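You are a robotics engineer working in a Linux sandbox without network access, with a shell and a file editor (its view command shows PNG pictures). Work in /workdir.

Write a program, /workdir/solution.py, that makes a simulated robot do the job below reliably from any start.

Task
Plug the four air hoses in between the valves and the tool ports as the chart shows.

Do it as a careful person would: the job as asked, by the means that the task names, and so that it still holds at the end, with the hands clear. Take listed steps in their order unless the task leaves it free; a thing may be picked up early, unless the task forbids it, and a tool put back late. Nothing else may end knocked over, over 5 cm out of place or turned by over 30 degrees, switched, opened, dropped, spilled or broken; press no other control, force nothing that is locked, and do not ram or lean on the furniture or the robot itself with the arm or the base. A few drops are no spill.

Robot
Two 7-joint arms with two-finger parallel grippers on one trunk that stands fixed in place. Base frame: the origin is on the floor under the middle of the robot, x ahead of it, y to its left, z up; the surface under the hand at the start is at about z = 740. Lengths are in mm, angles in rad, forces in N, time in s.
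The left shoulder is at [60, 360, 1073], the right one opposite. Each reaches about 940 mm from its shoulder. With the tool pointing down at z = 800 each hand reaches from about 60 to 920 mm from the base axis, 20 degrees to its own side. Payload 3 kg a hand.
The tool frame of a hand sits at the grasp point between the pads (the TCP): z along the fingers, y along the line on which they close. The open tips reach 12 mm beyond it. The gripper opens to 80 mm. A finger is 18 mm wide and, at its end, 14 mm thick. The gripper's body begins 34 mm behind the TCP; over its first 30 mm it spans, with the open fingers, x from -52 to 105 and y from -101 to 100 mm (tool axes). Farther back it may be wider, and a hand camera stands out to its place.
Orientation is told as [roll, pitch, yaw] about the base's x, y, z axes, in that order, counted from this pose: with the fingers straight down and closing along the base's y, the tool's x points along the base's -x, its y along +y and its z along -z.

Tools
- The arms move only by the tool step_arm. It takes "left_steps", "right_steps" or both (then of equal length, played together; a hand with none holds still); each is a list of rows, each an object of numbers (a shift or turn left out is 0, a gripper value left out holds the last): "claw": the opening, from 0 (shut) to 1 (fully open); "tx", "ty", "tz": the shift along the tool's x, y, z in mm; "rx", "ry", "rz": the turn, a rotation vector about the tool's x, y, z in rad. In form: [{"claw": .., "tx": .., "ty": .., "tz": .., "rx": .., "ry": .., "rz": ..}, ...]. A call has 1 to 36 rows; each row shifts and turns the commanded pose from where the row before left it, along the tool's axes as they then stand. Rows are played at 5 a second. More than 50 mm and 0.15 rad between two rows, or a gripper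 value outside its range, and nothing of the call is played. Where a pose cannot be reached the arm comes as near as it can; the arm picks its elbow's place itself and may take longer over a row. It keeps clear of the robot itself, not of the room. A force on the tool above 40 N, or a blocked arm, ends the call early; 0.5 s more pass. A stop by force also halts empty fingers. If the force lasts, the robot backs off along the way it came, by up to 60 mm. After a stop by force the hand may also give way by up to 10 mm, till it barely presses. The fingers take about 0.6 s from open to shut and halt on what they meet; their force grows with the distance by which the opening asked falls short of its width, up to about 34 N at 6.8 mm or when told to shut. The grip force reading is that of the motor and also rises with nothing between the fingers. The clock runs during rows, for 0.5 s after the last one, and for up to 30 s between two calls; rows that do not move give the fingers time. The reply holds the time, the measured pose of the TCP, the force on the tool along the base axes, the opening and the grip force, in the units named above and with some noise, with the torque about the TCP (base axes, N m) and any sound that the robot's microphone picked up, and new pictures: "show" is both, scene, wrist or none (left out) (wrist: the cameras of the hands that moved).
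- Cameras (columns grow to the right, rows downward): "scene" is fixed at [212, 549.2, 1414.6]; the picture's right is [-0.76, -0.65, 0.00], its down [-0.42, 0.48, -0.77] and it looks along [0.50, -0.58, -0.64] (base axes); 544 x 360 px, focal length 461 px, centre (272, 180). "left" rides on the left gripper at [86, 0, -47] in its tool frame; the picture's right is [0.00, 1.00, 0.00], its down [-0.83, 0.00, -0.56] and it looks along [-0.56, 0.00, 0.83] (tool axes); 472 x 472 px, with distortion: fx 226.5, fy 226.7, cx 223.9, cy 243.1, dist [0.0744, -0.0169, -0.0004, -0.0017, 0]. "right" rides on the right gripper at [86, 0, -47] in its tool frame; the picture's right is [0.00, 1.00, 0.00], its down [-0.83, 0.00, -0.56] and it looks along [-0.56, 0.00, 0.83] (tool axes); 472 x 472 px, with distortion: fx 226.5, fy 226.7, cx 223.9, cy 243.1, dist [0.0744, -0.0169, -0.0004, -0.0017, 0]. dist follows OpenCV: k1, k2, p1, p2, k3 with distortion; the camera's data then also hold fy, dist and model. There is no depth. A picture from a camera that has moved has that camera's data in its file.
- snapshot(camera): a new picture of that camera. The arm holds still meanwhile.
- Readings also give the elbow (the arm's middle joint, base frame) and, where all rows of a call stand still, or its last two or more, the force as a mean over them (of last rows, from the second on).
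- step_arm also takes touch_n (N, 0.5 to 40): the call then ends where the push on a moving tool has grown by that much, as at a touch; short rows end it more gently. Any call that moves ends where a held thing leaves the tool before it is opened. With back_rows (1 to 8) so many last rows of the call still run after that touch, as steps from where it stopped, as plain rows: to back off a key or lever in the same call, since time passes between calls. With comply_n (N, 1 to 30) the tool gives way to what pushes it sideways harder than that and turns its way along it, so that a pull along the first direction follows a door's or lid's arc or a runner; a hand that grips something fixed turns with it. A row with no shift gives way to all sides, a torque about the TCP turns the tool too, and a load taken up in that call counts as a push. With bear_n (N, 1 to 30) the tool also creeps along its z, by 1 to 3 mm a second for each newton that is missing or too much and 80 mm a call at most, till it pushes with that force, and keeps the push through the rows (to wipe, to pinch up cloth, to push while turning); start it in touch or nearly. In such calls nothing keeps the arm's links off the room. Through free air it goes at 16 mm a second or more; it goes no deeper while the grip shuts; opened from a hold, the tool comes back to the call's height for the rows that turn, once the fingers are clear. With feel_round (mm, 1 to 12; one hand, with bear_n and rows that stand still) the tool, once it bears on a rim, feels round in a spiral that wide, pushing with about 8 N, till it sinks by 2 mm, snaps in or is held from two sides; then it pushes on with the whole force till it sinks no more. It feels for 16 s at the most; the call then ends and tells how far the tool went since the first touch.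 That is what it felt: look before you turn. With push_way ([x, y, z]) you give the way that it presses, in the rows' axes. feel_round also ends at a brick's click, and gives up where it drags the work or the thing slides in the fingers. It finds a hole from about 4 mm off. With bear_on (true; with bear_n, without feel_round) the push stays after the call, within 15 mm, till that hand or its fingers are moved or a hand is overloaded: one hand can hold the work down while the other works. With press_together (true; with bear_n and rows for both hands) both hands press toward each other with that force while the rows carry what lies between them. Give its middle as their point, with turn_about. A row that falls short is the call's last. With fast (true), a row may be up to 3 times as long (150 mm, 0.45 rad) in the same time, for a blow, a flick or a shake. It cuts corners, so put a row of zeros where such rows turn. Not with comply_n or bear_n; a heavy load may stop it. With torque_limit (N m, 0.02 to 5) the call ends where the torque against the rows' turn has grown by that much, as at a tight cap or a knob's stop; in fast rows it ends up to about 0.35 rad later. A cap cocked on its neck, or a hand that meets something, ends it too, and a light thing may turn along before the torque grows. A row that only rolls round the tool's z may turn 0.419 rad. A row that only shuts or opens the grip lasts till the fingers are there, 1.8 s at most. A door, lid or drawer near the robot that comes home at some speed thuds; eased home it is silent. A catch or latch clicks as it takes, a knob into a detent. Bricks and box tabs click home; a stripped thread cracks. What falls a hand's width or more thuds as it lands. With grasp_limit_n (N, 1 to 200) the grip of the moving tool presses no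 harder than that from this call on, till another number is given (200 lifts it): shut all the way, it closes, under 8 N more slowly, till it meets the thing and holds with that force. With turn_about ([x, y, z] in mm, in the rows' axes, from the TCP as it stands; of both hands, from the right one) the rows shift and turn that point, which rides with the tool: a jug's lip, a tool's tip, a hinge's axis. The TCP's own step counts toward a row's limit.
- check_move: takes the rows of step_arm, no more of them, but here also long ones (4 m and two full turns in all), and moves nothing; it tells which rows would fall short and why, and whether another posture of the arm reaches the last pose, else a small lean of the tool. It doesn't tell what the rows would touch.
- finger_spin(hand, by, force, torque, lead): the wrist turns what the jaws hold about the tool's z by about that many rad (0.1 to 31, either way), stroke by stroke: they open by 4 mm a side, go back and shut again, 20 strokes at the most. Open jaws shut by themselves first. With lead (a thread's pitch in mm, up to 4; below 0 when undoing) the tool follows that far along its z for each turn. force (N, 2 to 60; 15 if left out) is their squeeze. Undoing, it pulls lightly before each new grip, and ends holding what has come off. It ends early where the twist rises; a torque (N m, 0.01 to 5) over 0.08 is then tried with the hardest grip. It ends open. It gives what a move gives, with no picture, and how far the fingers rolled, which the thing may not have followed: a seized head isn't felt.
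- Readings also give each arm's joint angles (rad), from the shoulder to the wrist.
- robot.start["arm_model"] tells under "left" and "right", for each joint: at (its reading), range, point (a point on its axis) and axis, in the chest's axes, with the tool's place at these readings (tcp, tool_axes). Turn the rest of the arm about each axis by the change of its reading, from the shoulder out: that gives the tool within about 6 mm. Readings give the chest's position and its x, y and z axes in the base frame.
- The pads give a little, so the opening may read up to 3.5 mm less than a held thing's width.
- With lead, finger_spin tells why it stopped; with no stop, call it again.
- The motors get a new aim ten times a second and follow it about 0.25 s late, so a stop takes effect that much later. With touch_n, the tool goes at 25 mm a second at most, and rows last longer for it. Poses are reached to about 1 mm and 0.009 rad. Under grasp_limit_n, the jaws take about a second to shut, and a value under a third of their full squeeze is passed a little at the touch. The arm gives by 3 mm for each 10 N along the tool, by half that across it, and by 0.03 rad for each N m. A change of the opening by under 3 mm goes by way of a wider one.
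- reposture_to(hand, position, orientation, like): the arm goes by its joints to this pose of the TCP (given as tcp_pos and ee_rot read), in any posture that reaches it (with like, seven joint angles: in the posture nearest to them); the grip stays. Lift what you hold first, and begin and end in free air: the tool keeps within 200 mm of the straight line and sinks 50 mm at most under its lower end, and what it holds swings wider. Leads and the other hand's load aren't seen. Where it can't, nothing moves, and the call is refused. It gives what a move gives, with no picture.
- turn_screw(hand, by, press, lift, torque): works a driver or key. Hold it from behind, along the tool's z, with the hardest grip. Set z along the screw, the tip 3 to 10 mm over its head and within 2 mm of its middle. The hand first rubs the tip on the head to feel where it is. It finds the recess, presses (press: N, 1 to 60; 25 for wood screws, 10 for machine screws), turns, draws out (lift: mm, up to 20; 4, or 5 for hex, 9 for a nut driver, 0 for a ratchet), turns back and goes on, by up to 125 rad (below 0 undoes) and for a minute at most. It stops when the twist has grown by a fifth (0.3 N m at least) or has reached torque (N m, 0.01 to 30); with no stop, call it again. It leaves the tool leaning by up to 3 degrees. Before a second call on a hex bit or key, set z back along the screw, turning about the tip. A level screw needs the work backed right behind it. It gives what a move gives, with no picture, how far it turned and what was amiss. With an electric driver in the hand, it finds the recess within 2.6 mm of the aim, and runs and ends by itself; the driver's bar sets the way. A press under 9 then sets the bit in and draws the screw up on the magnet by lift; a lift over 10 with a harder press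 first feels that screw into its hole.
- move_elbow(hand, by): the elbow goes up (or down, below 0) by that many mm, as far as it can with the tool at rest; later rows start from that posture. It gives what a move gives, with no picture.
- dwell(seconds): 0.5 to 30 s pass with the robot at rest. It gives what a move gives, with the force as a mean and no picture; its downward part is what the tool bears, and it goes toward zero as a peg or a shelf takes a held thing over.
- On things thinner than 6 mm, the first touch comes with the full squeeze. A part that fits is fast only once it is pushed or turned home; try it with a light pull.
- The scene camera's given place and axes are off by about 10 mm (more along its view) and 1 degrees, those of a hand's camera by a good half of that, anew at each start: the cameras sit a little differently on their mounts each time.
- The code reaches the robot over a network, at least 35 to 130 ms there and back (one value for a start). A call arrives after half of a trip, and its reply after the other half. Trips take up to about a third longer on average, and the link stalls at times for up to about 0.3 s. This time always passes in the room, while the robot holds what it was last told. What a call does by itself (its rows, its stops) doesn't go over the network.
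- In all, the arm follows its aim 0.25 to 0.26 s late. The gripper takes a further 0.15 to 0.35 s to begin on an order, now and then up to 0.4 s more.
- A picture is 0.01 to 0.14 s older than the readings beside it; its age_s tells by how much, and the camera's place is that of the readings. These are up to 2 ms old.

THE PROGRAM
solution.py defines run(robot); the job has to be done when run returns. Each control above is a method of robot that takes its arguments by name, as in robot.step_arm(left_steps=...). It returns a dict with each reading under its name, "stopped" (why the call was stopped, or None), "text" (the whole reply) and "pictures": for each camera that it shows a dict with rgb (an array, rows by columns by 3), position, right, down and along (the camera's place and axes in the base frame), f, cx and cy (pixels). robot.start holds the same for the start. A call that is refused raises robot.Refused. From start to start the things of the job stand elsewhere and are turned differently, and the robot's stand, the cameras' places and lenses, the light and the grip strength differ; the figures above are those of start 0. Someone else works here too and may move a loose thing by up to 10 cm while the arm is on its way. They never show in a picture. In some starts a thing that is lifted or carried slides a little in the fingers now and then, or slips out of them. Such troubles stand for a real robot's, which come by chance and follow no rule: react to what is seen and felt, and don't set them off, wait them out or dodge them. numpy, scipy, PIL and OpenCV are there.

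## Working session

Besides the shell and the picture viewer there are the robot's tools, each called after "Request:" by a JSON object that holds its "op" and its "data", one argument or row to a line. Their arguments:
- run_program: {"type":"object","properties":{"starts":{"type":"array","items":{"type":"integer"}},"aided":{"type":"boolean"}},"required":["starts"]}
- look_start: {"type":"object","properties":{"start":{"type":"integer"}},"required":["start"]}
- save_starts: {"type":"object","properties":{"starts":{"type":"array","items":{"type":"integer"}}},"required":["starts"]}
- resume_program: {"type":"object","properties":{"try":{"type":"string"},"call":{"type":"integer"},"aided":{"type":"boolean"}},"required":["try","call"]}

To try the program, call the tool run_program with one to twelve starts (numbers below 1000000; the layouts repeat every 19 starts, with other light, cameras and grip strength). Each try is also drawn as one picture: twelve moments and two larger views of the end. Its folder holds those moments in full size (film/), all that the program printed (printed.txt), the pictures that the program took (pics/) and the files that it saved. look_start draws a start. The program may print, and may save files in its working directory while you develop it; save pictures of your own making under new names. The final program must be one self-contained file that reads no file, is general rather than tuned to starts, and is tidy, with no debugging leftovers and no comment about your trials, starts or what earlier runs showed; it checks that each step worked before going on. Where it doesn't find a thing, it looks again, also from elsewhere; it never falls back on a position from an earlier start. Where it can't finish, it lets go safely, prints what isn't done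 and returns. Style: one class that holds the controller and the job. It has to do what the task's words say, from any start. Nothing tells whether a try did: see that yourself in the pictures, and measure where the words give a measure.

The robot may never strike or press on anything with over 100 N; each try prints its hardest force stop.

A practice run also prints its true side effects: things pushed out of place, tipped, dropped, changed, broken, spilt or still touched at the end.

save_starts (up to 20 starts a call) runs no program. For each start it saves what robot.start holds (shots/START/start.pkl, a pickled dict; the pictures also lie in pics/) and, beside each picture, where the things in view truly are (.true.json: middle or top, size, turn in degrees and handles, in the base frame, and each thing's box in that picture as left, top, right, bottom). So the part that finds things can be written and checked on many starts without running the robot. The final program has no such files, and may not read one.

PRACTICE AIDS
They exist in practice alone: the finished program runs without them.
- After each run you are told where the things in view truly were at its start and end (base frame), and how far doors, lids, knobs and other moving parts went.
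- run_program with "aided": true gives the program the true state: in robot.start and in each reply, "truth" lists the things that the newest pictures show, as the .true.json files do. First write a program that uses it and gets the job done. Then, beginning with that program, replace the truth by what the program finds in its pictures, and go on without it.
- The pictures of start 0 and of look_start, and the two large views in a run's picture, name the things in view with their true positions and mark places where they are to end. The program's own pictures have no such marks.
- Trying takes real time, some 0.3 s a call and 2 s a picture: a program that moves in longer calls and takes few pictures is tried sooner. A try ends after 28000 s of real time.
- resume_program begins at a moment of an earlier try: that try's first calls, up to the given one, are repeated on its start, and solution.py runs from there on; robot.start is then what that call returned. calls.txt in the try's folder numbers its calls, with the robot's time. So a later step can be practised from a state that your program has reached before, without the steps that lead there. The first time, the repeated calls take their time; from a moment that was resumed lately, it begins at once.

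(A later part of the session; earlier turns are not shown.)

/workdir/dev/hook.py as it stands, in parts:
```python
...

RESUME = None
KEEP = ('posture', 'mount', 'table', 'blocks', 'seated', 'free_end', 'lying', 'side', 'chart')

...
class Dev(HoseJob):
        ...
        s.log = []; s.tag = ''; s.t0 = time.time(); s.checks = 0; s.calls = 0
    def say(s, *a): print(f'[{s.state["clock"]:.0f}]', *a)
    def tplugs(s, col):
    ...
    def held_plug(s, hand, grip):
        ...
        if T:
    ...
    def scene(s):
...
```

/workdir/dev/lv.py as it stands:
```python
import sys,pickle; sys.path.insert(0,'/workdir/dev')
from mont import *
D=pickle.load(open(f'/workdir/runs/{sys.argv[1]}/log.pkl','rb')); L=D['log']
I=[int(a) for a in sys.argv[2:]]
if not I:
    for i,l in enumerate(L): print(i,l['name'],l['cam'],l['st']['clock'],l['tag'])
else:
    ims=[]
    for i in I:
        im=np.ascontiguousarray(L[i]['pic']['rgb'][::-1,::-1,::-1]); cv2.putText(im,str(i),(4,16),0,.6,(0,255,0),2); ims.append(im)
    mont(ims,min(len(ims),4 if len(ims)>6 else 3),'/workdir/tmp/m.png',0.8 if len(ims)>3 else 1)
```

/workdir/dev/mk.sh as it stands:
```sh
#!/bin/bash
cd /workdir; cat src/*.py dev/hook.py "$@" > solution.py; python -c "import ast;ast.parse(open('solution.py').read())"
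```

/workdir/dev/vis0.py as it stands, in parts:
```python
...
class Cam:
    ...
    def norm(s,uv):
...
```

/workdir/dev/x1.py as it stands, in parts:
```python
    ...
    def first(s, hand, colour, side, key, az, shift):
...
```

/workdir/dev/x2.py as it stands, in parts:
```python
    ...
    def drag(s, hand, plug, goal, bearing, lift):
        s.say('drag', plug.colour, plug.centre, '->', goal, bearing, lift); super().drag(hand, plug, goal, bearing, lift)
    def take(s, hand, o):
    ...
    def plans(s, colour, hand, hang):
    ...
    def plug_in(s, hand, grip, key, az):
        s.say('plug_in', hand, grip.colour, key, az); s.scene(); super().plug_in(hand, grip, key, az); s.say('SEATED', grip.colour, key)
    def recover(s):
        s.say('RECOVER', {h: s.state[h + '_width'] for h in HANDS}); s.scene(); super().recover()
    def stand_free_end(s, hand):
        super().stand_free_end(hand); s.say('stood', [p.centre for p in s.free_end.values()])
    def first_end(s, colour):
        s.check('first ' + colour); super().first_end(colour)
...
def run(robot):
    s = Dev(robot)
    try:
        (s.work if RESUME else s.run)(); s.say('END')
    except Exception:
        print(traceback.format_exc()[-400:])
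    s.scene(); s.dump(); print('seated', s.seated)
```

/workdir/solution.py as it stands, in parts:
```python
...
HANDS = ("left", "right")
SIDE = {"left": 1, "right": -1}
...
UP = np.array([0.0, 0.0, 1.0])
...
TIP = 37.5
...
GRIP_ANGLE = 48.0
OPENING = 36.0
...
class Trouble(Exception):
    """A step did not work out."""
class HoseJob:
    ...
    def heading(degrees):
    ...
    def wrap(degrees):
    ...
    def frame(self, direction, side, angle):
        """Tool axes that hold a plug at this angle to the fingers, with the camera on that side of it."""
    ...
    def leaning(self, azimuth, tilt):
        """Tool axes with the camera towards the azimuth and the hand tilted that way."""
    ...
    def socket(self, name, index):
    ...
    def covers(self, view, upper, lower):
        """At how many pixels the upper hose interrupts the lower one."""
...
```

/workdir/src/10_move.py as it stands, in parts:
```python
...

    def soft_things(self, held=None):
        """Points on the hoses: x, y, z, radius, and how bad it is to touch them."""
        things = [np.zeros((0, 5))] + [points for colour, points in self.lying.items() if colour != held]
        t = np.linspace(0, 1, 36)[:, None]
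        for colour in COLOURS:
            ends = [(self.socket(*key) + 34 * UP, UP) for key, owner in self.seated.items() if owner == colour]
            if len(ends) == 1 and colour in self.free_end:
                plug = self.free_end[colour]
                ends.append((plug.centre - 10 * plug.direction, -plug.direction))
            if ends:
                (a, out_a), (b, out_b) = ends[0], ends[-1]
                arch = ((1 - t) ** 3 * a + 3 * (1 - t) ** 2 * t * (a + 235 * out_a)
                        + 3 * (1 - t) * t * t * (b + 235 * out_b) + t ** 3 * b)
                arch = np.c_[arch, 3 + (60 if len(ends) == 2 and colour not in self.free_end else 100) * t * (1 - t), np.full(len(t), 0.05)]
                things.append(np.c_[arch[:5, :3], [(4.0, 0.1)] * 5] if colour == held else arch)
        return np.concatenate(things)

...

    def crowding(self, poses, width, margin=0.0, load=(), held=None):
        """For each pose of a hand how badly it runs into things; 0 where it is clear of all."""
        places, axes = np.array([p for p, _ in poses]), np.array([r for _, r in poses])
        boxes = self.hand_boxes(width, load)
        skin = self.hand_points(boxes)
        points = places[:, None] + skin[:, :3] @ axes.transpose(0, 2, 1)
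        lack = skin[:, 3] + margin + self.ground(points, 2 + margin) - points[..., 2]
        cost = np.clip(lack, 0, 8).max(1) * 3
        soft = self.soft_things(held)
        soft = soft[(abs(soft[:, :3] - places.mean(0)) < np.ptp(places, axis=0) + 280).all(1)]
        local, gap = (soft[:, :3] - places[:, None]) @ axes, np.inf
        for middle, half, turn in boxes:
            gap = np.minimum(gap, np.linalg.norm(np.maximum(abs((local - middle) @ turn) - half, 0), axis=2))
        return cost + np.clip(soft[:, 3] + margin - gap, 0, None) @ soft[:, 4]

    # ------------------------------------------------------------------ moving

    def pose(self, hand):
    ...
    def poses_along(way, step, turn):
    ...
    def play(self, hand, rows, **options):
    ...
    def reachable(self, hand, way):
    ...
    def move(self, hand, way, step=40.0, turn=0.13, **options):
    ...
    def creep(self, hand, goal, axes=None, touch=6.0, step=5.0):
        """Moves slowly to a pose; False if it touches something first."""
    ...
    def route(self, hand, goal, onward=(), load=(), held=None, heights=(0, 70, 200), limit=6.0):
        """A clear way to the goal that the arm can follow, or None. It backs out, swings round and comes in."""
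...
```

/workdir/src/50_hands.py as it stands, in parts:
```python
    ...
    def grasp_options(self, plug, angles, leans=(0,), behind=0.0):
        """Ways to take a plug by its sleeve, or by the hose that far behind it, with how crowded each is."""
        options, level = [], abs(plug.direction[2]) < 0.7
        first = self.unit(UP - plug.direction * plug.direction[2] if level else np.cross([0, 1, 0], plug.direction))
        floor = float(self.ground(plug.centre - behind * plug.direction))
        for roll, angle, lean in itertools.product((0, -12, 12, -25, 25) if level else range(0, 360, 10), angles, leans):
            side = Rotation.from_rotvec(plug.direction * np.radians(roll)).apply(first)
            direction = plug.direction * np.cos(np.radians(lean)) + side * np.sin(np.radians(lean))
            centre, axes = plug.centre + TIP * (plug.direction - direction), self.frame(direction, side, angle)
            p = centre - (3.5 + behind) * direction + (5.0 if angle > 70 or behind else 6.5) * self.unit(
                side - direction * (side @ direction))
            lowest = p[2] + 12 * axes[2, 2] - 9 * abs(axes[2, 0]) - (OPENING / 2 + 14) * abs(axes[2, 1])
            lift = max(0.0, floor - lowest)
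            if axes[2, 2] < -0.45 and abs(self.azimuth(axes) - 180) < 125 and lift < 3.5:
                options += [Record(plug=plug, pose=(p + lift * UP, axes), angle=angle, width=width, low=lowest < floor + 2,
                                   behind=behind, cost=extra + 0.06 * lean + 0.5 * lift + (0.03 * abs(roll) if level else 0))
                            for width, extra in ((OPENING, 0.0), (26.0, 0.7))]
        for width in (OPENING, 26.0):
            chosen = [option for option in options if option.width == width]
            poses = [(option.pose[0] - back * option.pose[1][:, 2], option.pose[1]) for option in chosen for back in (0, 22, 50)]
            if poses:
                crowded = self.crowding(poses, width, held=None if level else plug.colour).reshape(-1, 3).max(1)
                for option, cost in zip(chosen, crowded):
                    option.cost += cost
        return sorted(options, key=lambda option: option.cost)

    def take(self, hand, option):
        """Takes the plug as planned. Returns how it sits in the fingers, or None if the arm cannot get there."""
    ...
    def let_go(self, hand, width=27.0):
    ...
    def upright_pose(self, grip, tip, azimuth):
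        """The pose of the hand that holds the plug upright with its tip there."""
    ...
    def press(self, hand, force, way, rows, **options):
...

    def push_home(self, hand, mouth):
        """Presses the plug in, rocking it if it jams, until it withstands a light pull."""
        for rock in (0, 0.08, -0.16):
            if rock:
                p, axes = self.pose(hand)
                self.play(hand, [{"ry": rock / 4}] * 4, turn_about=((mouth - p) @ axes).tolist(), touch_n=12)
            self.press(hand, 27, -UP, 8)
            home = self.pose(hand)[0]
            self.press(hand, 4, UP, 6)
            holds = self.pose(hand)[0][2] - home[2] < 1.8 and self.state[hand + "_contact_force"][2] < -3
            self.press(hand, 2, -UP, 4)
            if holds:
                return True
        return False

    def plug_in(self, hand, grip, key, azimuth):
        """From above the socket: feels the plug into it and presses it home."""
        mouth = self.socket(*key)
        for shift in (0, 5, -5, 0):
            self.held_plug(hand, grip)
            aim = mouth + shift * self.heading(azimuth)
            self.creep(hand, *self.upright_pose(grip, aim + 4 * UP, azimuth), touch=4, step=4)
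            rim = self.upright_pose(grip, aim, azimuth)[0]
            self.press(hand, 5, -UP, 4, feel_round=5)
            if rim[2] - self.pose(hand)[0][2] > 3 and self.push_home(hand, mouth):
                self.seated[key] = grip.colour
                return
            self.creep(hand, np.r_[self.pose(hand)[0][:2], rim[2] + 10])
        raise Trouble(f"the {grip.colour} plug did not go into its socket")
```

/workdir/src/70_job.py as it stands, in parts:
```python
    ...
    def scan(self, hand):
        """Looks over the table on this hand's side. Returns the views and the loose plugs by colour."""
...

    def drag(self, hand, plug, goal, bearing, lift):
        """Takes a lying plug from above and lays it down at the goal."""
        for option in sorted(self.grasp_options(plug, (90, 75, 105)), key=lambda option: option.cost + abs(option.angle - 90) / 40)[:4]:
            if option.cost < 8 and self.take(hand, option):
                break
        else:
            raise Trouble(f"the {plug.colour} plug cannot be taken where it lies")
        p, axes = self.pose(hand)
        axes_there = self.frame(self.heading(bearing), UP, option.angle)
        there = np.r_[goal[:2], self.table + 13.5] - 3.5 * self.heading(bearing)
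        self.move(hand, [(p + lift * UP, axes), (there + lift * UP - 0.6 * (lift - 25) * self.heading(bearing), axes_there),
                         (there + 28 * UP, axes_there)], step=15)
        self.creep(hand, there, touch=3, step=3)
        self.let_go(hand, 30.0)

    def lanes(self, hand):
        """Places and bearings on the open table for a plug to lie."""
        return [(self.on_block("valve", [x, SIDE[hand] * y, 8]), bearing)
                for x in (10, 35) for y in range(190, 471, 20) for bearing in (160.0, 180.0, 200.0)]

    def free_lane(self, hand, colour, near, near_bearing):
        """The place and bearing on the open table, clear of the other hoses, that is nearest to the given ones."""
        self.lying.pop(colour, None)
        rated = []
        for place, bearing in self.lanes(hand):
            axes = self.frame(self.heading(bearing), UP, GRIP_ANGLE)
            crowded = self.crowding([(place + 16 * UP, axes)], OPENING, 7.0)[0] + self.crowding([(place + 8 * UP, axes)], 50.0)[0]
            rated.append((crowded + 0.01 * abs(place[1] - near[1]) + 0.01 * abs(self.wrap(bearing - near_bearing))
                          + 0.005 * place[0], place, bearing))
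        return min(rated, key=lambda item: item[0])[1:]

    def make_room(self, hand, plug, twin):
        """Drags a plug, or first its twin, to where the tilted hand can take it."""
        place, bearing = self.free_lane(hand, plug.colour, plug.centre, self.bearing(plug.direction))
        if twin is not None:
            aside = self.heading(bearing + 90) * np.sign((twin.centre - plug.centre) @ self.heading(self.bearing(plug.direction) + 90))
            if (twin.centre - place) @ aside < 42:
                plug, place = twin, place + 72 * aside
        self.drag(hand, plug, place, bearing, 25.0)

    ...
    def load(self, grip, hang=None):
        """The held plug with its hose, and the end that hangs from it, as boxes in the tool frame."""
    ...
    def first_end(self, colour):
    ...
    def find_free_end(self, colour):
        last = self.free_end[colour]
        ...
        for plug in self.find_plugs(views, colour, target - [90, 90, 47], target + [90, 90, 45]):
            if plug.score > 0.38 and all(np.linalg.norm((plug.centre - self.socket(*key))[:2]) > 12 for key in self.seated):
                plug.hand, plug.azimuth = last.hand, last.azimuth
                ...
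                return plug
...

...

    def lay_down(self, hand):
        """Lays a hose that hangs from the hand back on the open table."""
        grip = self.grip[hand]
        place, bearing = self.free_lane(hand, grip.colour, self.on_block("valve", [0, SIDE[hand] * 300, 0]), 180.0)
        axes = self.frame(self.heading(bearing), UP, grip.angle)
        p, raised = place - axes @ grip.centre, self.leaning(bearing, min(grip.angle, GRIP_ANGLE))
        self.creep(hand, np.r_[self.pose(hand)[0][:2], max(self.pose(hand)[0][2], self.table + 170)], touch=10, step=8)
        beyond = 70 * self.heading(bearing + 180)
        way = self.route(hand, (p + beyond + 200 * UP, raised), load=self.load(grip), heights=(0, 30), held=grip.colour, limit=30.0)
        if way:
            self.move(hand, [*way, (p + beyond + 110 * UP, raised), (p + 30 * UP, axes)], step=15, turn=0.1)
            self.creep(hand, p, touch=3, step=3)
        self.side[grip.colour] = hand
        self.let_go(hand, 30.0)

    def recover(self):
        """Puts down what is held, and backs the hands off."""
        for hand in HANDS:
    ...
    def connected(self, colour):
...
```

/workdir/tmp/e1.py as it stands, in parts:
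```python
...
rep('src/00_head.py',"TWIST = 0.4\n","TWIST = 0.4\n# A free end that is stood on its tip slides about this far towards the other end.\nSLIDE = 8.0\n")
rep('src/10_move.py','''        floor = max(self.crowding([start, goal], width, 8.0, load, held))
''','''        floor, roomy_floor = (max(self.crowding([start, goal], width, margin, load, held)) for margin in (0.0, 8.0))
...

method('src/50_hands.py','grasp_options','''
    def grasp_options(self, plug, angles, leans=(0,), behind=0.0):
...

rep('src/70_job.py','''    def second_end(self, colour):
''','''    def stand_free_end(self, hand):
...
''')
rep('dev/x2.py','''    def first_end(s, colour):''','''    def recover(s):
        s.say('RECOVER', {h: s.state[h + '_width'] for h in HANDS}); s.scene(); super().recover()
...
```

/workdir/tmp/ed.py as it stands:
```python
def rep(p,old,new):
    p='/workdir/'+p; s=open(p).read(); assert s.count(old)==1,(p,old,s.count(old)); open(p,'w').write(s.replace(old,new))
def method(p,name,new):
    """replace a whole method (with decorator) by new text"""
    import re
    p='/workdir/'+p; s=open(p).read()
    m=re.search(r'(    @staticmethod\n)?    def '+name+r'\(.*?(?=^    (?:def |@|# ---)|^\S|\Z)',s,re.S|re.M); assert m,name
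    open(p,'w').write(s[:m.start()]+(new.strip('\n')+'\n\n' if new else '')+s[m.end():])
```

View /workdir/runs/018_start4/film.png

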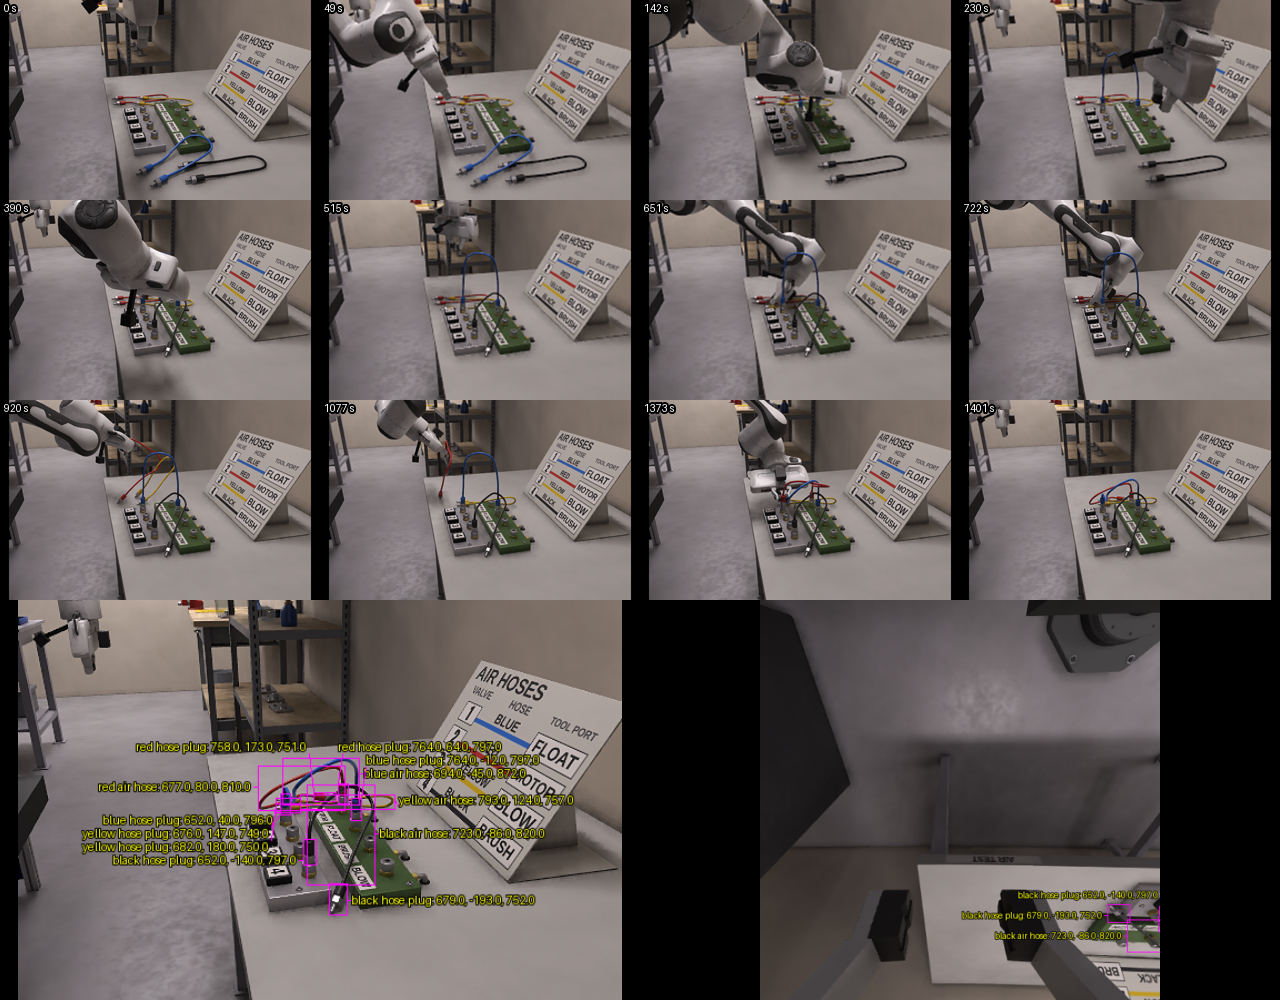

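```bash
cd /workdir && grep -vE "plan " runs/018_start4/printed.txt | awk '/^\[763\]/{f=1} f' | cut -c1-175 | sed -n '5,62p' | grep -v "'bear_n': 4}" ; python dev/lv.py 018_start4 0 3 7 24 30 102
```

```text
[793] RECOVER {'left': 19.9, 'right': 35.9}
[798] == first yellow call 541
[804] scan left #51 {'yellow': [([624.0, 127.0], 169, 0.8), ([642.0, 201.0], 162, 0.72)], 'red': [([596.0, 235.0], 178, 0.81), ([595.0, 198.0], 170, 0.8)]}
[804] take left yellow [644.8 200.2 757.5] az 162 tilt 40 w 36.0 angle 48.0 behind 0.0 cost 2.2
Trying again: the fingers missed the yellow plug
[827] RECOVER {'left': 19.7, 'right': 35.9}
[832] == first red call 563
[838] scan left #54 {'yellow': [([624.0, 127.0], 169, 0.79), ([643.0, 204.0], 160, 0.7)], 'red': [([596.0, 238.0], 178, 0.8), ([594.0, 202.0], 169, 0.8)]}
[838] take left red [599.3 238.3 755.1] az 178 tilt 41 w 26.0 angle 48.0 behind 0.0 cost 1.5
[859]    held #57 w=14.7 prior mid [ 7.7  0.  16.8] 48 fit [ 3.3  0.  22.3] 48 s=0.36 true mid [ 7.9 -0.2 17.5] tilt 90
[867]    held #58 w=14.7 prior mid [ 7.7  0.  16.8] 48 fit [ 4.8 -0.1 19.9] 50 s=0.38 true mid [ 7.8 -0.6 17. ] tilt 2
[868]    hang #59 None [([608.0, 238.0, 918.0], -92.0, 2), ([568.0, 187.0, 759.0], -48.0, 45)]
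Trying again: the other end of the red hose is not in sight
[868] RECOVER {'left': 14.7, 'right': 35.9}
[887] == first red call 597
[894] scan left #60 {'yellow': [([688.0, 173.0], 172, 0.7), ([696.0, 228.0], 170, 0.64)], 'red': [([608.0, 191.0], 185, 0.8), ([621.0, 259.0], 208, 0.7)]}
[894] take left red [622.6 260.  762.4] az 208 tilt 25 w 36.0 angle 48.0 behind 0.0 cost 0.0
[912]    held #63 w=15.1 prior mid [ 8.3  0.  16.2] 48 fit [ 4.9  0.9 16.9] 33 s=0.35 true mid [ 6.4 -0.4 17.5] tilt 72
[918]    held #64 w=15.0 prior mid [ 8.3  0.  16.2] 48 fit [ 5.3  0.6 17.6] 46 s=0.35 true mid [ 6.6 -0.3 17.1] tilt 1
[919]    hang #65 None [([630.0, 263.0, 928.0], -75.0, 1), ([593.0, 190.0, 758.0], -20.0, 47)]
Trying again: the other end of the red hose is not in sight
[919] RECOVER {'left': 15.0, 'right': 35.9}
[939] == first red call 631
[946] scan left #66 {'yellow': [([694.0, 170.0], 160, 0.7), ([716.0, 227.0], 157, 0.61)], 'red': [([604.0, 216.0], 163, 0.78), ([648.0, 262.0], 208, 0.7)]}
[946] take left red [650.2 263.2 760. ] az 208 tilt 33 w 36.0 angle 48.0 behind 0.0 cost 0.0
[966]    held #69 w=15.1 prior mid [ 8.3  0.  16.2] 48 fit [ 4.5  0.7 19.8] 43 s=0.31 true mid [ 6.6  0.3 17.7] tilt 79
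[972]    held #70 w=15.1 prior mid [ 8.3  0.  16.2] 48 fit [ 4.9 -0.8 18.7] 47 s=0.31 true mid [ 5.9 -0.1 17.7] tilt 1
[973]    hang #71 None [([659.0, 267.0, 925.0], -94.0, 1), ([566.0, 220.0, 754.0], -26.0, 61)]
Trying again: the other end of the red hose is not in sight
[973] RECOVER {'left': 15.1, 'right': 35.9}
[993] == first red call 664
[999] scan left #72 {'yellow': [([684.0, 136.0], 169, 0.55), ([688.0, 165.0], 166, 0.51)], 'red': [([626.0, 282.0], 98, 0.68), ([615.0, 237.0], 195, 0.51)]}
[999] take left red [617.5 237.4 762.2] az 195 tilt 31 w 36.0 angle 48.0 behind 0.0 cost 0.0
[1018]    held #75 w=15.1 prior mid [ 8.3  0.  16.2] 48 fit [ 4.4 -0.7 16.9] 31 s=0.30 true mid [ 5.7  0.2 17.2] tilt 74
[1024]    held #76 w=15.0 prior mid [ 8.3  0.  16.2] 48 fit [ 5.5  0.8 17.5] 43 s=0.38 true mid [ 6.   0.5 16.8] tilt 5
[1025]    hang #77 None [([625.0, 240.0, 928.0], -121.0, 5), ([595.0, 214.0, 761.0], -87.0, 36)]
Trying again: the other end of the red hose is not in sight
[1025] RECOVER {'left': 15.0, 'right': 35.9}
[1043] == first red call 697
[1049] scan left #78 {'yellow': [([684.0, 137.0], 167, 0.66), ([686.0, 165.0], 168, 0.66)], 'red': [([640.0, 282.0], 81, 0.66), ([617.0, 240.0], 181, 0.54)]}
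[1049] take left red [618.7 240.1 760.3] az 181 tilt 28 w 36.0 angle 48.0 behind 0.0 cost 0.1
[1070]    held #81 w=15.1 prior mid [ 8.3  0.  16.2] 48 fit [ 0.6  0.4 23.4] 50 s=0.34 true mid [ 6.5  0.  17.8] tilt 79
[1076]    held #82 w=15.1 prior mid [ 8.3  0.  16.2] 48 fit [ 3.4  0.4 20.8] 46 s=0.38 true mid [ 6.   0.2 18.8] tilt 1
[1077]    hang #83 None [([629.0, 241.0, 925.0], -143.0, 1), ([594.0, 226.0, 761.0], -113.0, 35)]
Trying again: the other end of the red hose is not in sight
[1077] RECOVER {'left': 15.1, 'right': 35.9}
[1096] == first red call 731
[1102] scan left #84 {'yellow': [([686.0, 164.0], 169, 0.68), ([683.0, 137.0], 168, 0.67)], 'red': [([637.0, 278.0], 80, 0.67), ([614.0, 238.0], 179, 0.56)]}
[1102] take left red [616.1 238.2 760.4] az 179 tilt 31 w 36.0 angle 48.0 behind 0.0 cost 0.0
[1120]    held #87 w=15.0 prior mid [ 8.3  0.  16.2] 48 fit [ 1.6  0.1 23.4] 49 s=0.36 true mid [ 7.   0.3 18.3] tilt 79
[1123]     left {} [616.8 237.  849.2] F [-0.2, -0.6, 0.1]   the held thing left the tool; the commanded pose is now the measured one
Trying again: the left hand did not get to its goal (stopped in row 15 (left hand): the held thing left the tool; the commanded pose is now the measured one)
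[1123] RECOVER {'left': 0.1, 'right': 35.9}
[1128] == first red call 755
[1134] scan left #88 {'yellow': [([687.0, 140.0], 167, 0.53), ([687.0, 165.0], 170, 0.53)], 'red': [([645.0, 255.0], 176, 0.73), ([619.0, 288.0], 101, 0.65)]}
[1134] take left red [644.6 255.4 771.8] az 176 tilt 13 w 36.0 angle 48.0 behind 0.0 cost 0.0
[1153]    held #91 w=14.9 prior mid [ 8.3  0.  16.2] 48 fit [ 7.2  0.7 17.2] 43 s=0.32 true mid [ 7.1 -0.1 16.4] tilt 59
[1159]    held #92 w=14.9 prior mid [ 8.3  0.  16.2] 48 fit [ 5.4  0.7 17.8] 46 s=0.38 true mid [ 6.5  0.2 16.9] tilt 1
```

View /workdir/tmp/m.png

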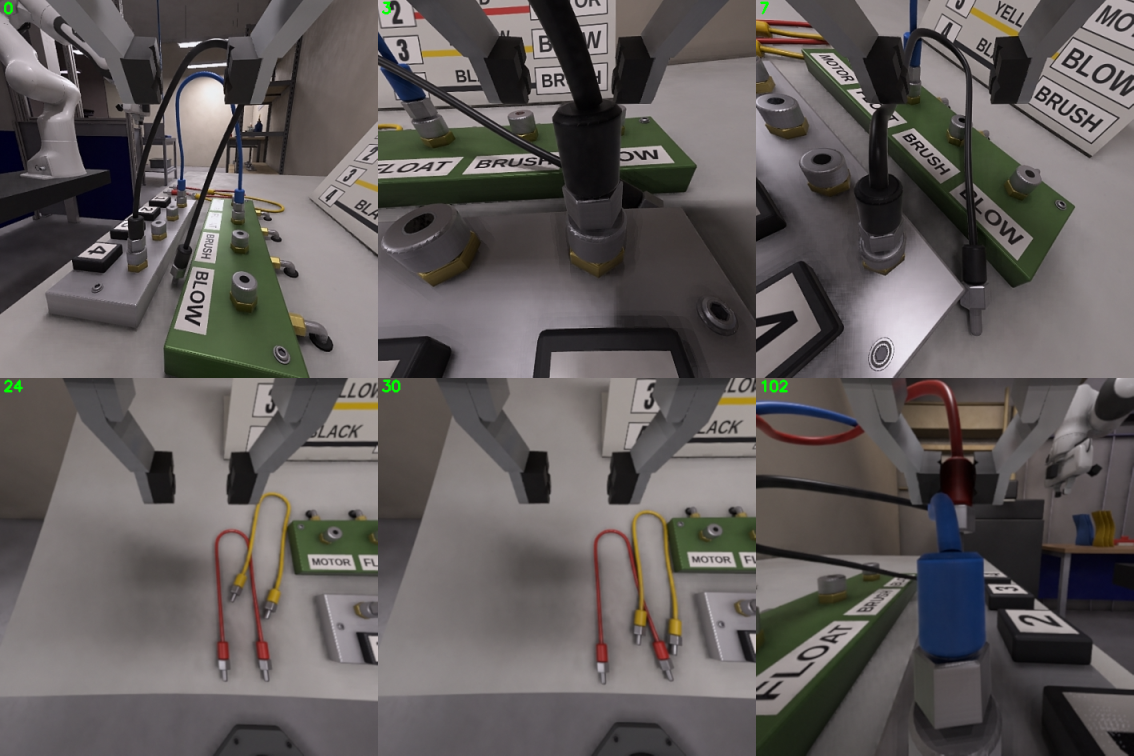

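```bash
cd /workdir
cat > tmp/e2.py <<'EOF'
from ed import *
method('src/10_move.py','soft_things','''
    def arch(self, colour):
        """Points along a hose that has an end in a socket, from that end on."""
        ends = [(self.socket(*key) + 34 * UP, UP) for key, owner in self.seated.items() if owner == colour]
        if len(ends) == 1 and colour in self.free_end:
            plug = self.free_end[colour]
            ends.append((plug.centre - 10 * plug.direction, -plug.direction))
        (a, out_a), (b, out_b), t = ends[0], ends[-1], np.linspace(0, 1, 36)[:, None]
        points = (1 - t) ** 3 * a + 3 * (1 - t) ** 2 * t * (a + 235 * out_a) + 3 * (1 - t) * t * t * (b + 235 * out_b) + t ** 3 * b
        steady = self.connected(colour)
        return np.c_[points, 3 + (60 if steady else 80) * t * (1 - t), 0.05 + 0.2 * abs(2 * t - 1) ** 6 + (0 if steady else 0.07)]

    def soft_things(self, held=None, wanted=None):
        """Points on the hoses: x, y, z, radius, and how bad it is to touch them.

        Of a held hose only the foot counts, of one whose free end is wanted only the far leg."""
        things = [np.zeros((0, 5))] + [points for colour, points in self.lying.items() if colour != held]
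        for colour in set(self.seated.values()):
            things.append(self.arch(colour)[:4 if colour == held else 16 if colour == wanted else None])
        return np.concatenate(things)
''')
rep('src/10_move.py','def crowding(self, poses, width, margin=0.0, load=(), held=None):','def crowding(self, poses, width, margin=0.0, load=(), held=None, wanted=None):')
rep('src/10_move.py','soft = self.soft_things(held)','soft = self.soft_things(held, wanted)')
rep('src/10_move.py','''    # ------------------------------------------------------------------ moving
''','''    def pinching(self, poses, width, colour):
        """For each pose of a hand how much of other hoses it would pinch on shutting."""
        soft = self.soft_things(colour)
        local = np.array([(soft[:, :3] - p) @ axes for p, axes in poses])
        return 0.5 * (abs(local - [0, 0, 4]) < [17, width / 2 + 2, 18]).all(2).sum(1)

    # ------------------------------------------------------------------ moving
''')
rep('src/50_hands.py','''                crowded = self.crowding(poses, width, held=None if level else plug.colour).reshape(-1, 3).max(1)
                for option, cost in zip(chosen, crowded):
''','''                crowded = self.crowding(poses, width, wanted=plug.colour).reshape(-1, 3).max(1)
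                for option, cost in zip(chosen, crowded + self.pinching(poses[::3], width, plug.colour)):
''')
method('src/50_hands.py','push_home','''
    def push_home(self, hand, mouth, rock):
        """Presses the plug in, leaning it by that much first. True if it then withstands a light pull."""
        if rock:
            p, axes = self.pose(hand)
            self.play(hand, [{"ry": rock / 4}] * 4, turn_about=((mouth - p) @ axes).tolist(), touch_n=12)
        self.press(hand, 27, -UP, 8)
        home = self.pose(hand)[0]
        self.press(hand, 4, UP, 6)
        if self.pose(hand)[0][2] - home[2] > 2.5 or self.state[hand + "_contact_force"][2] > -2.5:
            return False
        self.press(hand, 2, -UP, 4)
        return True
''')
rep('src/50_hands.py','for shift in (0, 5, -5, 0):','for shift, rock in ((0, 0), (-4, -0.08), (4, 0.08), (0, 0)):')
rep('src/50_hands.py','self.push_home(hand, mouth):','self.push_home(hand, mouth, rock):')

method('src/70_job.py','free_lane','''
    def free_lanes(self, hand, colour):
        """Each lane with how crowded a tilted hand would be that takes a plug of this colour there."""
        lanes = self.lanes(hand)
        poses = [(place + 10 * UP, self.frame(self.heading(bearing + turn), UP, GRIP_ANGLE))
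                 for place, bearing in lanes for turn in (-12, 12)]
        crowded = (self.crowding(poses, OPENING + 14, held=colour) + self.pinching(poses, OPENING + 14, colour)
                   + 0.3 * self.crowding([(p + 10 * UP, axes) for p, axes in poses], OPENING, 8.0, held=colour))
        return [(cost + 0.005 * (place[0] - lanes[0][0][0]), place, bearing)
                for cost, (place, bearing) in zip(crowded.reshape(-1, 2).max(1), lanes)]
''')
method('src/70_job.py','make_room','''
    def way_out(self, hand, plug, twin):
        """The cheapest drag towards taking this plug with the tilted hand: its cost, the plug to drag, whereto and its bearing."""
        drags, own = [], self.bearing(plug.direction)
        for cost, place, bearing in self.free_lanes(hand, plug.colour):
            cost += 1.2 + 0.004 * abs(place[1] - plug.centre[1]) + 0.005 * abs(self.wrap(bearing - own))
            if twin is not None:
                aside = self.heading(bearing + 90) * np.sign((twin.centre - plug.centre) @ self.heading(own + 90))
                if (twin.centre - place) @ aside < 42:
                    place = place + 72 * aside
                    pose = (place + 8 * UP, self.frame(self.heading(bearing), UP, 90))
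                    cost += 1.0 + 0.5 * self.crowding([pose], 30.0, held=plug.colour)[0]
                    drags.append((cost + 0.1 * max(0, abs(place[1] - self.blocks["valve"][1]) - 500), twin, place, bearing))
                    continue
            drags.append((cost, plug, place, bearing))
        return min(drags, key=lambda drag: drag[0])
''')
method('src/70_job.py','pick_up','''
    def uncover(self, hand, colour, views, found):
        """Drags away a hose that lies over this one. False if there is none."""
        for other in set(found) - {colour}:
            if sum(self.covers(view, other, colour) - 2 * self.covers(view, colour, other) for view in views) > 6:
                away = np.sign(self.lying[other][:, 1].mean() - self.lying[colour][:, 1].mean() + 40 * SIDE[hand])
                place = max((place for place, _ in self.lanes(hand)), key=lambda place: away * place[1] + place[0] / 10)
                self.drag(hand, max(found[other], key=lambda plug: away * plug.centre[1]), place, 180.0, 70.0)
                return True
        return False

    def pick_up(self, colour):
        """Takes one plug of a loose hose with the hand tilted. Returns the hand and its grip."""
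        prospects = {}
        for attempt in range(8):
            hand = self.side.get(colour, HANDS[attempt % 2])
            views, found = self.scan(hand)
            if colour not in found or (attempt < 3 and self.uncover(hand, colour, views, found)):
                continue
            choices = []
            for plug in found[colour]:
                twin = next((other for other in found[colour] if other is not plug), None)
                hose = self.lying[colour][:, :3] - plug.centre
                side = np.sign(np.median(hose[np.linalg.norm(hose, axis=1) < 220] @ np.cross(UP, plug.direction))) or 1
                if (hand, side) not in prospects:
                    prospects[hand, side] = self.plans(colour, hand, (55 * side, 5))[0].cost
                prospect = prospects[hand, side] * (1 - attempt / 8)
                for option in self.grasp_options(plug, (GRIP_ANGLE,))[:1]:
                    p, axes = option.pose
                    if option.cost < 1.5 + attempt / 3 and self.reachable(hand, [(p - 50 * axes[:, 2], axes), option.pose]):
                        choices.append((prospect + 0.6 * option.cost, option, None))
                cost, *drag = self.way_out(hand, plug, twin)
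                choices.append((prospect + cost, None, drag))
            for _, option, drag in sorted(choices, key=lambda choice: choice[0]):
                if drag and self.drag(hand, *drag, 25.0):
                    break
                grip = option and self.take(hand, option)
                if grip:
                    return hand, grip
        raise Trouble(f"the {colour} hose could not be picked up")

    def raising(self, hand, grip, lying):
        """The way from a pose that holds a lying plug to one that holds it upright above the table.

        It stays low while it turns, so that the table bears the other end until the hose stands."""
        p, axes = lying
        tip, azimuth = p + axes @ (grip.centre + TIP * grip.direction), self.azimuth(axes)
        for height, short in ((34, 0), (34, 15), (60, 0), (60, 15), (90, 0)):
            turned = self.leaning(azimuth, grip.angle - short)
            way = [(p + 14 * UP, axes), (self.upright_pose(grip, tip + height * UP, azimuth)[0], turned),
                   self.upright_pose(grip, tip + 150 * UP, azimuth)]
            if max(self.crowding(self.poses_along(way, 20, 0.2), 15.0, held=grip.colour)) < 1.5 and self.reachable(hand, way):
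                break
        return way
''')
method('src/70_job.py','drag','''
    def drag(self, hand, plug, goal, bearing, lift):
        """Takes a lying plug from above and lays it down at the goal. False if the hand cannot get at it."""
        for option in sorted(self.grasp_options(plug, (90, 75, 105)), key=lambda option: option.cost + abs(option.angle - 90) / 40)[:4]:
            if option.cost < 8 and self.take(hand, option):
                break
        else:
            return False
        p, axes = self.pose(hand)
        axes_there = self.frame(self.heading(bearing), UP, option.angle)
        there = np.r_[goal[:2], self.table + 13.5] - 3.5 * self.heading(bearing)
        self.move(hand, [(p + lift * UP, axes), (there + lift * UP - 0.6 * (lift - 25) * self.heading(bearing), axes_there),
                         (there + 28 * UP, axes_there)], step=15)
        self.creep(hand, there, touch=3, step=3)
        self.let_go(hand, 30.0)
        return True
''')
rep('src/70_job.py','''                self.drag(hand, max(found[other], key=lambda plug: away * plug.centre[1]), place, 180.0, 70.0)
                return True
''','''                return self.drag(hand, max(found[other], key=lambda plug: away * plug.centre[1]), place, 180.0, 70.0)
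''')
rep('src/70_job.py','''        self.held_plug(hand, grip)
        p, axes = self.pose(hand)
        raised = self.leaning(self.azimuth(axes), grip.angle)
        self.move(hand, [(p + 30 * UP, axes), (p + 110 * UP, raised), (p + 180 * UP, raised)], step=15, turn=0.1)
''','''        self.move(hand, self.raising(hand, grip, self.pose(hand)), step=12, turn=0.1)
''')
method('src/70_job.py','lay_down','''
    def lay_down(self, hand):
        """Lays a hose that hangs from the hand back on the open table."""
        grip, (p, axes) = self.grip[hand], self.pose(hand)
        _, place, bearing = min(self.free_lanes(hand, grip.colour),
                                key=lambda lane: lane[0] + 0.004 * abs(lane[1][1] - SIDE[hand] * 340) + 0.01 * abs(lane[2] - 180))
        axes = self.frame(self.heading(bearing), UP, grip.angle)
        lying = (place - axes @ grip.centre, axes)
        down = self.raising(hand, grip, lying)[::-1]
        self.creep(hand, np.r_[p[:2], max(p[2], self.table + 170)], touch=10, step=8)
        way = self.route(hand, down[0], load=self.load(grip), heights=(0, 30), held=grip.colour, limit=30.0)
        if way:
            self.move(hand, way + down[1:], step=12, turn=0.1)
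            self.creep(hand, lying[0], touch=3, step=3)
        self.side[grip.colour] = hand
        self.let_go(hand, 30.0)
''')
rep('src/70_job.py','for x in (10, 35) for y in range(190, 471, 20)','for x in (5, 30) for y in range(190, 471, 20)')
rep('src/70_job.py','if plug.score > 0.38 and all(','if plug.score > 0.48 and len(views) > 1 and all(')
rep('dev/x2.py',"super().drag(hand, plug, goal, bearing, lift)","return super().drag(hand, plug, goal, bearing, lift)")
rep('dev/x2.py',"s.scene(); super().recover()","s.scene()\n        s.troubles = getattr(s, 'troubles', 0) + 1\n        if s.troubles > LIMIT: raise RuntimeError('too many')\n        super().recover()")
rep('dev/x2.py',"    def first_end(s, colour):","    def raising(s, hand, grip, lying):\n        w = super().raising(hand, grip, lying); s.say('   raising', round(w[1][0][2]), round(np.degrees(np.arccos(-w[1][1][2, 2])))); return w\n    def first_end(s, colour):")
rep('dev/x2.py',"print(traceback.format_exc()[-400:])","print(traceback.format_exc()[-200:])")
rep('dev/hook.py',"RESUME = None","RESUME = None\nLIMIT = 2")
# keep the tool's reply short: everything goes to a file, only a digest is printed
rep('dev/hook.py',"    def say(s, *a): print(f'[{s.state[\"clock\"]:.0f}]', *a)","    def say(s, *a): print(f'[{s.state[\"clock\"]:.0f}]', *a)")
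s=open('/workdir/dev/hook.py').read()
s=s.replace("RESUME = None","""import builtins
OUT = []
def print(*a):
    OUT.append(' '.join(map(str, a)))
RESUME = None""")
open('/workdir/dev/hook.py','w').write(s)
s=open('/workdir/dev/x2.py').read()
s=s.replace("print('seated', s.seated)","open('out.txt', 'w').write('\\n'.join(OUT) + '\\n')\n    builtins.print('seated', len(s.seated), [l[:90] for l in OUT if l.startswith(('Trying', 'Could', 'real')) or 'Error' in l])")
open('/workdir/dev/x2.py','w').write(s)
EOF
cd tmp && python e2.py && cd .. && dev/mk.sh dev/x2.py && python -m pyflakes solution.py 2>/dev/null | head; ls runs/018_start4 | head -20; cat dev/x2.py | tail -12
```

```text
calls.txt
film
film.png
log.pkl
pics
printed.txt
solution.py
    def second_end(s, colour):
        s.check('second ' + colour); super().second_end(colour)


def run(robot):
    s = Dev(robot)
    try:
        (s.work if RESUME else s.run)(); s.say('END')
    except Exception:
        print(traceback.format_exc()[-200:])
    s.scene(); s.dump(); open('out.txt', 'w').write('\n'.join(OUT) + '\n')
    builtins.print('seated', len(s.seated), [l[:90] for l in OUT if l.startswith(('Trying', 'Could', 'real')) or 'Error' in l])
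```

Request:
{"op": "run_program", "data": {
  "starts": [4,2,9,11],
  "aided": true
}}

```text
start 4: the program ran to its end; ended at 901 s after 619 calls; force stops 1, the hardest at 40 N; side effects: ah yellow b is still touched; picture: runs/019_start4/film.png
truly, at the start (base frame, mm): blue air hose middle [716.0, -236.0, 762.0]; blue hose plug middle [597.0, -261.0, 748.0], turned -63.0 degrees; blue hose plug middle [622.0, -311.0, 748.0], turned -63.0 degrees; red air hose middle [703.0, 208.0, 744.0]; red hose plug middle [581.0, 233.0, 748.0], turned -89.0 degrees; red hose plug middle [583.0, 177.0, 748.0], turned -88.0 degrees; yellow air hose middle [785.0, 143.0, 746.0]; yellow hose plug middle [683.0, 208.0, 748.0], turned -115.0 degrees; yellow hose plug middle [659.0, 157.0, 748.0], turned -115.0 degrees; black air hose middle [829.0, -295.0, 744.0]; black hose plug middle [708.0, -268.0, 748.0], turned -89.0 degrees; black hose plug middle [708.0, -324.0, 748.0], turned -89.0 degrees
truly, at the end (base frame, mm): blue air hose middle [702.0, -4.0, 914.0]; blue hose plug middle [652.0, 39.0, 798.0], turned -31.0 degrees; blue hose plug middle [764.0, -12.0, 797.0], turned -31.0 degrees; red air hose middle [696.0, 238.0, 744.0]; yellow air hose middle [655.0, -90.0, 925.0]; yellow hose plug middle [653.0, -81.0, 797.0], turned -105.0 degrees; yellow hose plug middle [631.0, -147.0, 821.0], turned -101.0 degrees; black air hose middle [708.0, -110.0, 915.0]; black hose plug middle [652.0, -140.0, 797.0], turned -26.0 degrees; black hose plug middle [764.0, -88.0, 796.0], turned -25.0 degrees; hose chart middle [1046.0, 8.0, 873.0], turned -91.0 degrees
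seated 5 ['Trying again: the black plug did not go into its socket', 'Trying again: the right hand did not get to its goal (stopped in row 10 (right hand): the ', 'Trying again: no way was found for the free end of the yellow hose', '  ~~~~~~~~~~~~^^\n  File "solution.py", line 1344, in recover\n    if s.troubles > LIMIT: ra', 'real 724 calls 358 checks 151 views 92']

start 2: the program ran to its end; ended at 786 s after 601 calls; force stops 0; side effects: ah yellow b is still touched; ah black a is still touched; picture: runs/019_start2/film.png
truly, at the start (base frame, mm): blue air hose middle [850.0, -489.0, 744.0]; blue hose plug middle [764.0, -399.0, 748.0], turned -123.0 degrees; blue hose plug middle [734.0, -446.0, 748.0], turned -123.0 degrees; red air hose middle [738.0, 294.0, 744.0]; red hose plug middle [614.0, 300.0, 748.0], turned -80.0 degrees; red hose plug middle [624.0, 245.0, 748.0], turned -80.0 degrees; yellow air hose middle [803.0, 153.0, 744.0]; yellow hose plug middle [698.0, 217.0, 748.0], turned -108.0 degrees; yellow hose plug middle [678.0, 165.0, 748.0], turned -108.0 degrees; black air hose middle [789.0, -333.0, 744.0]; black hose plug middle [678.0, -277.0, 748.0], turned -104.0 degrees; black hose plug middle [665.0, -331.0, 748.0], turned -104.0 degrees
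truly, at the end (base frame, mm): blue air hose middle [710.0, 18.0, 917.0]; blue hose plug middle [652.0, 39.0, 798.0], turned -32.0 degrees; blue hose plug middle [764.0, -12.0, 798.0], turned -30.0 degrees; red air hose middle [738.0, 294.0, 744.0]; red hose plug middle [614.0, 300.0, 748.0], turned -80.0 degrees; red hose plug middle [624.0, 245.0, 748.0], turned -80.0 degrees; yellow air hose middle [652.0, -112.0, 921.0]; yellow hose plug middle [652.0, -80.0, 796.0], turned -99.0 degrees; yellow hose plug middle [660.0, -158.0, 804.0], turned -93.0 degrees; black air hose middle [709.0, -109.0, 916.0]; black hose plug middle [652.0, -139.0, 798.0], turned -1.0 degrees; black hose plug middle [764.0, -89.0, 797.0], turned -30.0 degrees; hose chart middle [1066.0, -171.0, 873.0], turned -74.0 degrees
seated 5 ['Trying again: the free end of the yellow hose was not found', 'Trying again: the right hand did not get to its goal (stopped in row 28 (right hand): the ', 'Trying again: the right hand did not get to its goal (out of reach)', '  ~~~~~~~~~~~~^^\n  File "solution.py", line 1344, in recover\n    if s.troubles > LIMIT: ra', 'real 617 calls 318 checks 184 views 78']

start 9: the program ran to its end; ended at 266 s after 176 calls; force stops 0; side effects: none; picture: runs/019_start9/film.png
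truly, at the start (base frame, mm): blue air hose middle [710.0, -335.0, 744.0]; blue hose plug middle [626.0, -237.0, 748.0], turned -110.0 degrees; blue hose plug middle [607.0, -290.0, 748.0], turned -110.0 degrees; red air hose middle [845.0, 304.0, 744.0]; red hose plug middle [721.0, 311.0, 748.0], turned -80.0 degrees; red hose plug middle [730.0, 256.0, 748.0], turned -80.0 degrees; yellow air hose middle [738.0, 153.0, 744.0]; yellow hose plug middle [632.0, 212.0, 748.0], turned -112.0 degrees; yellow hose plug middle [612.0, 160.0, 748.0], turned -112.0 degrees; black air hose middle [852.0, -259.0, 744.0]; black hose plug middle [728.0, -263.0, 748.0], turned -75.0 degrees; black hose plug middle [742.0, -317.0, 748.0], turned -75.0 degrees
truly, at the end (base frame, mm): blue air hose middle [650.0, 23.0, 902.0]; blue hose plug middle [678.0, 37.0, 776.0], turned -118.0 degrees; blue hose plug middle [651.0, 40.0, 797.0], turned -117.0 degrees; red air hose middle [845.0, 304.0, 744.0]; red hose plug middle [721.0, 311.0, 748.0], turned -80.0 degrees; red hose plug middle [730.0, 256.0, 748.0], turned -80.0 degrees; yellow air hose middle [738.0, 153.0, 744.0]; yellow hose plug middle [632.0, 212.0, 748.0], turned -112.0 degrees; yellow hose plug middle [612.0, 160.0, 748.0], turned -112.0 degrees; black air hose middle [852.0, -259.0, 744.0]; black hose plug middle [728.0, -263.0, 748.0], turned -75.0 degrees; black hose plug middle [742.0, -317.0, 748.0], turned -75.0 degrees
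seated 1 ['Trying again: the hand touched something on its way to the blue plug', 'Trying again: the fingers missed the blue plug', 'Trying again: the free end of the blue hose was not found', '  ~~~~~~~~~~~~^^\n  File "solution.py", line 1344, in recover\n    if s.troubles > LIMIT: ra', 'real 194 calls 95 checks 39 views 31']

start 11: the program ran to its end; ended at 741 s after 475 calls; force stops 0; side effects: none; picture: runs/019_start11/film.png
truly, at the start (base frame, mm): blue air hose middle [858.0, -337.0, 744.0]; blue hose plug middle [735.0, -360.0, 748.0], turned -66.0 degrees; blue hose plug middle [758.0, -411.0, 748.0], turned -66.0 degrees; red air hose middle [751.0, 288.0, 744.0]; red hose plug middle [654.0, 365.0, 748.0], turned -115.0 degrees; red hose plug middle [630.0, 315.0, 748.0], turned -116.0 degrees; yellow air hose middle [759.0, 213.0, 747.0]; yellow hose plug middle [644.0, 173.0, 748.0], turned -59.0 degrees; yellow hose plug middle [660.0, 139.0, 748.0], turned -65.0 degrees; black air hose middle [712.0, -391.0, 751.0]; black hose plug middle [624.0, -306.0, 749.0], turned -120.0 degrees; black hose plug middle [594.0, -355.0, 749.0], turned -121.0 degrees
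truly, at the end (base frame, mm): blue air hose middle [710.0, 21.0, 914.0]; blue hose plug middle [652.0, 40.0, 796.0], turned -97.0 degrees; blue hose plug middle [764.0, -12.0, 796.0], turned -46.0 degrees; red air hose middle [711.0, 16.0, 914.0]; red hose plug middle [764.0, 63.0, 796.0], turned 156.0 degrees; red hose plug middle [652.0, -20.0, 796.0], turned -117.0 degrees; yellow air hose middle [713.0, -126.0, 915.0]; yellow hose plug middle [652.0, -80.0, 797.0], turned -97.0 degrees; yellow hose plug middle [763.0, -165.0, 797.0], turned -51.0 degrees; black air hose middle [714.0, -128.0, 914.0]; black hose plug middle [652.0, -140.0, 798.0], turned 22.0 degrees; black hose plug middle [764.0, -88.0, 797.0], turned 13.0 degrees
seated 8 ['real 606 calls 301 checks 81 views 76']
```

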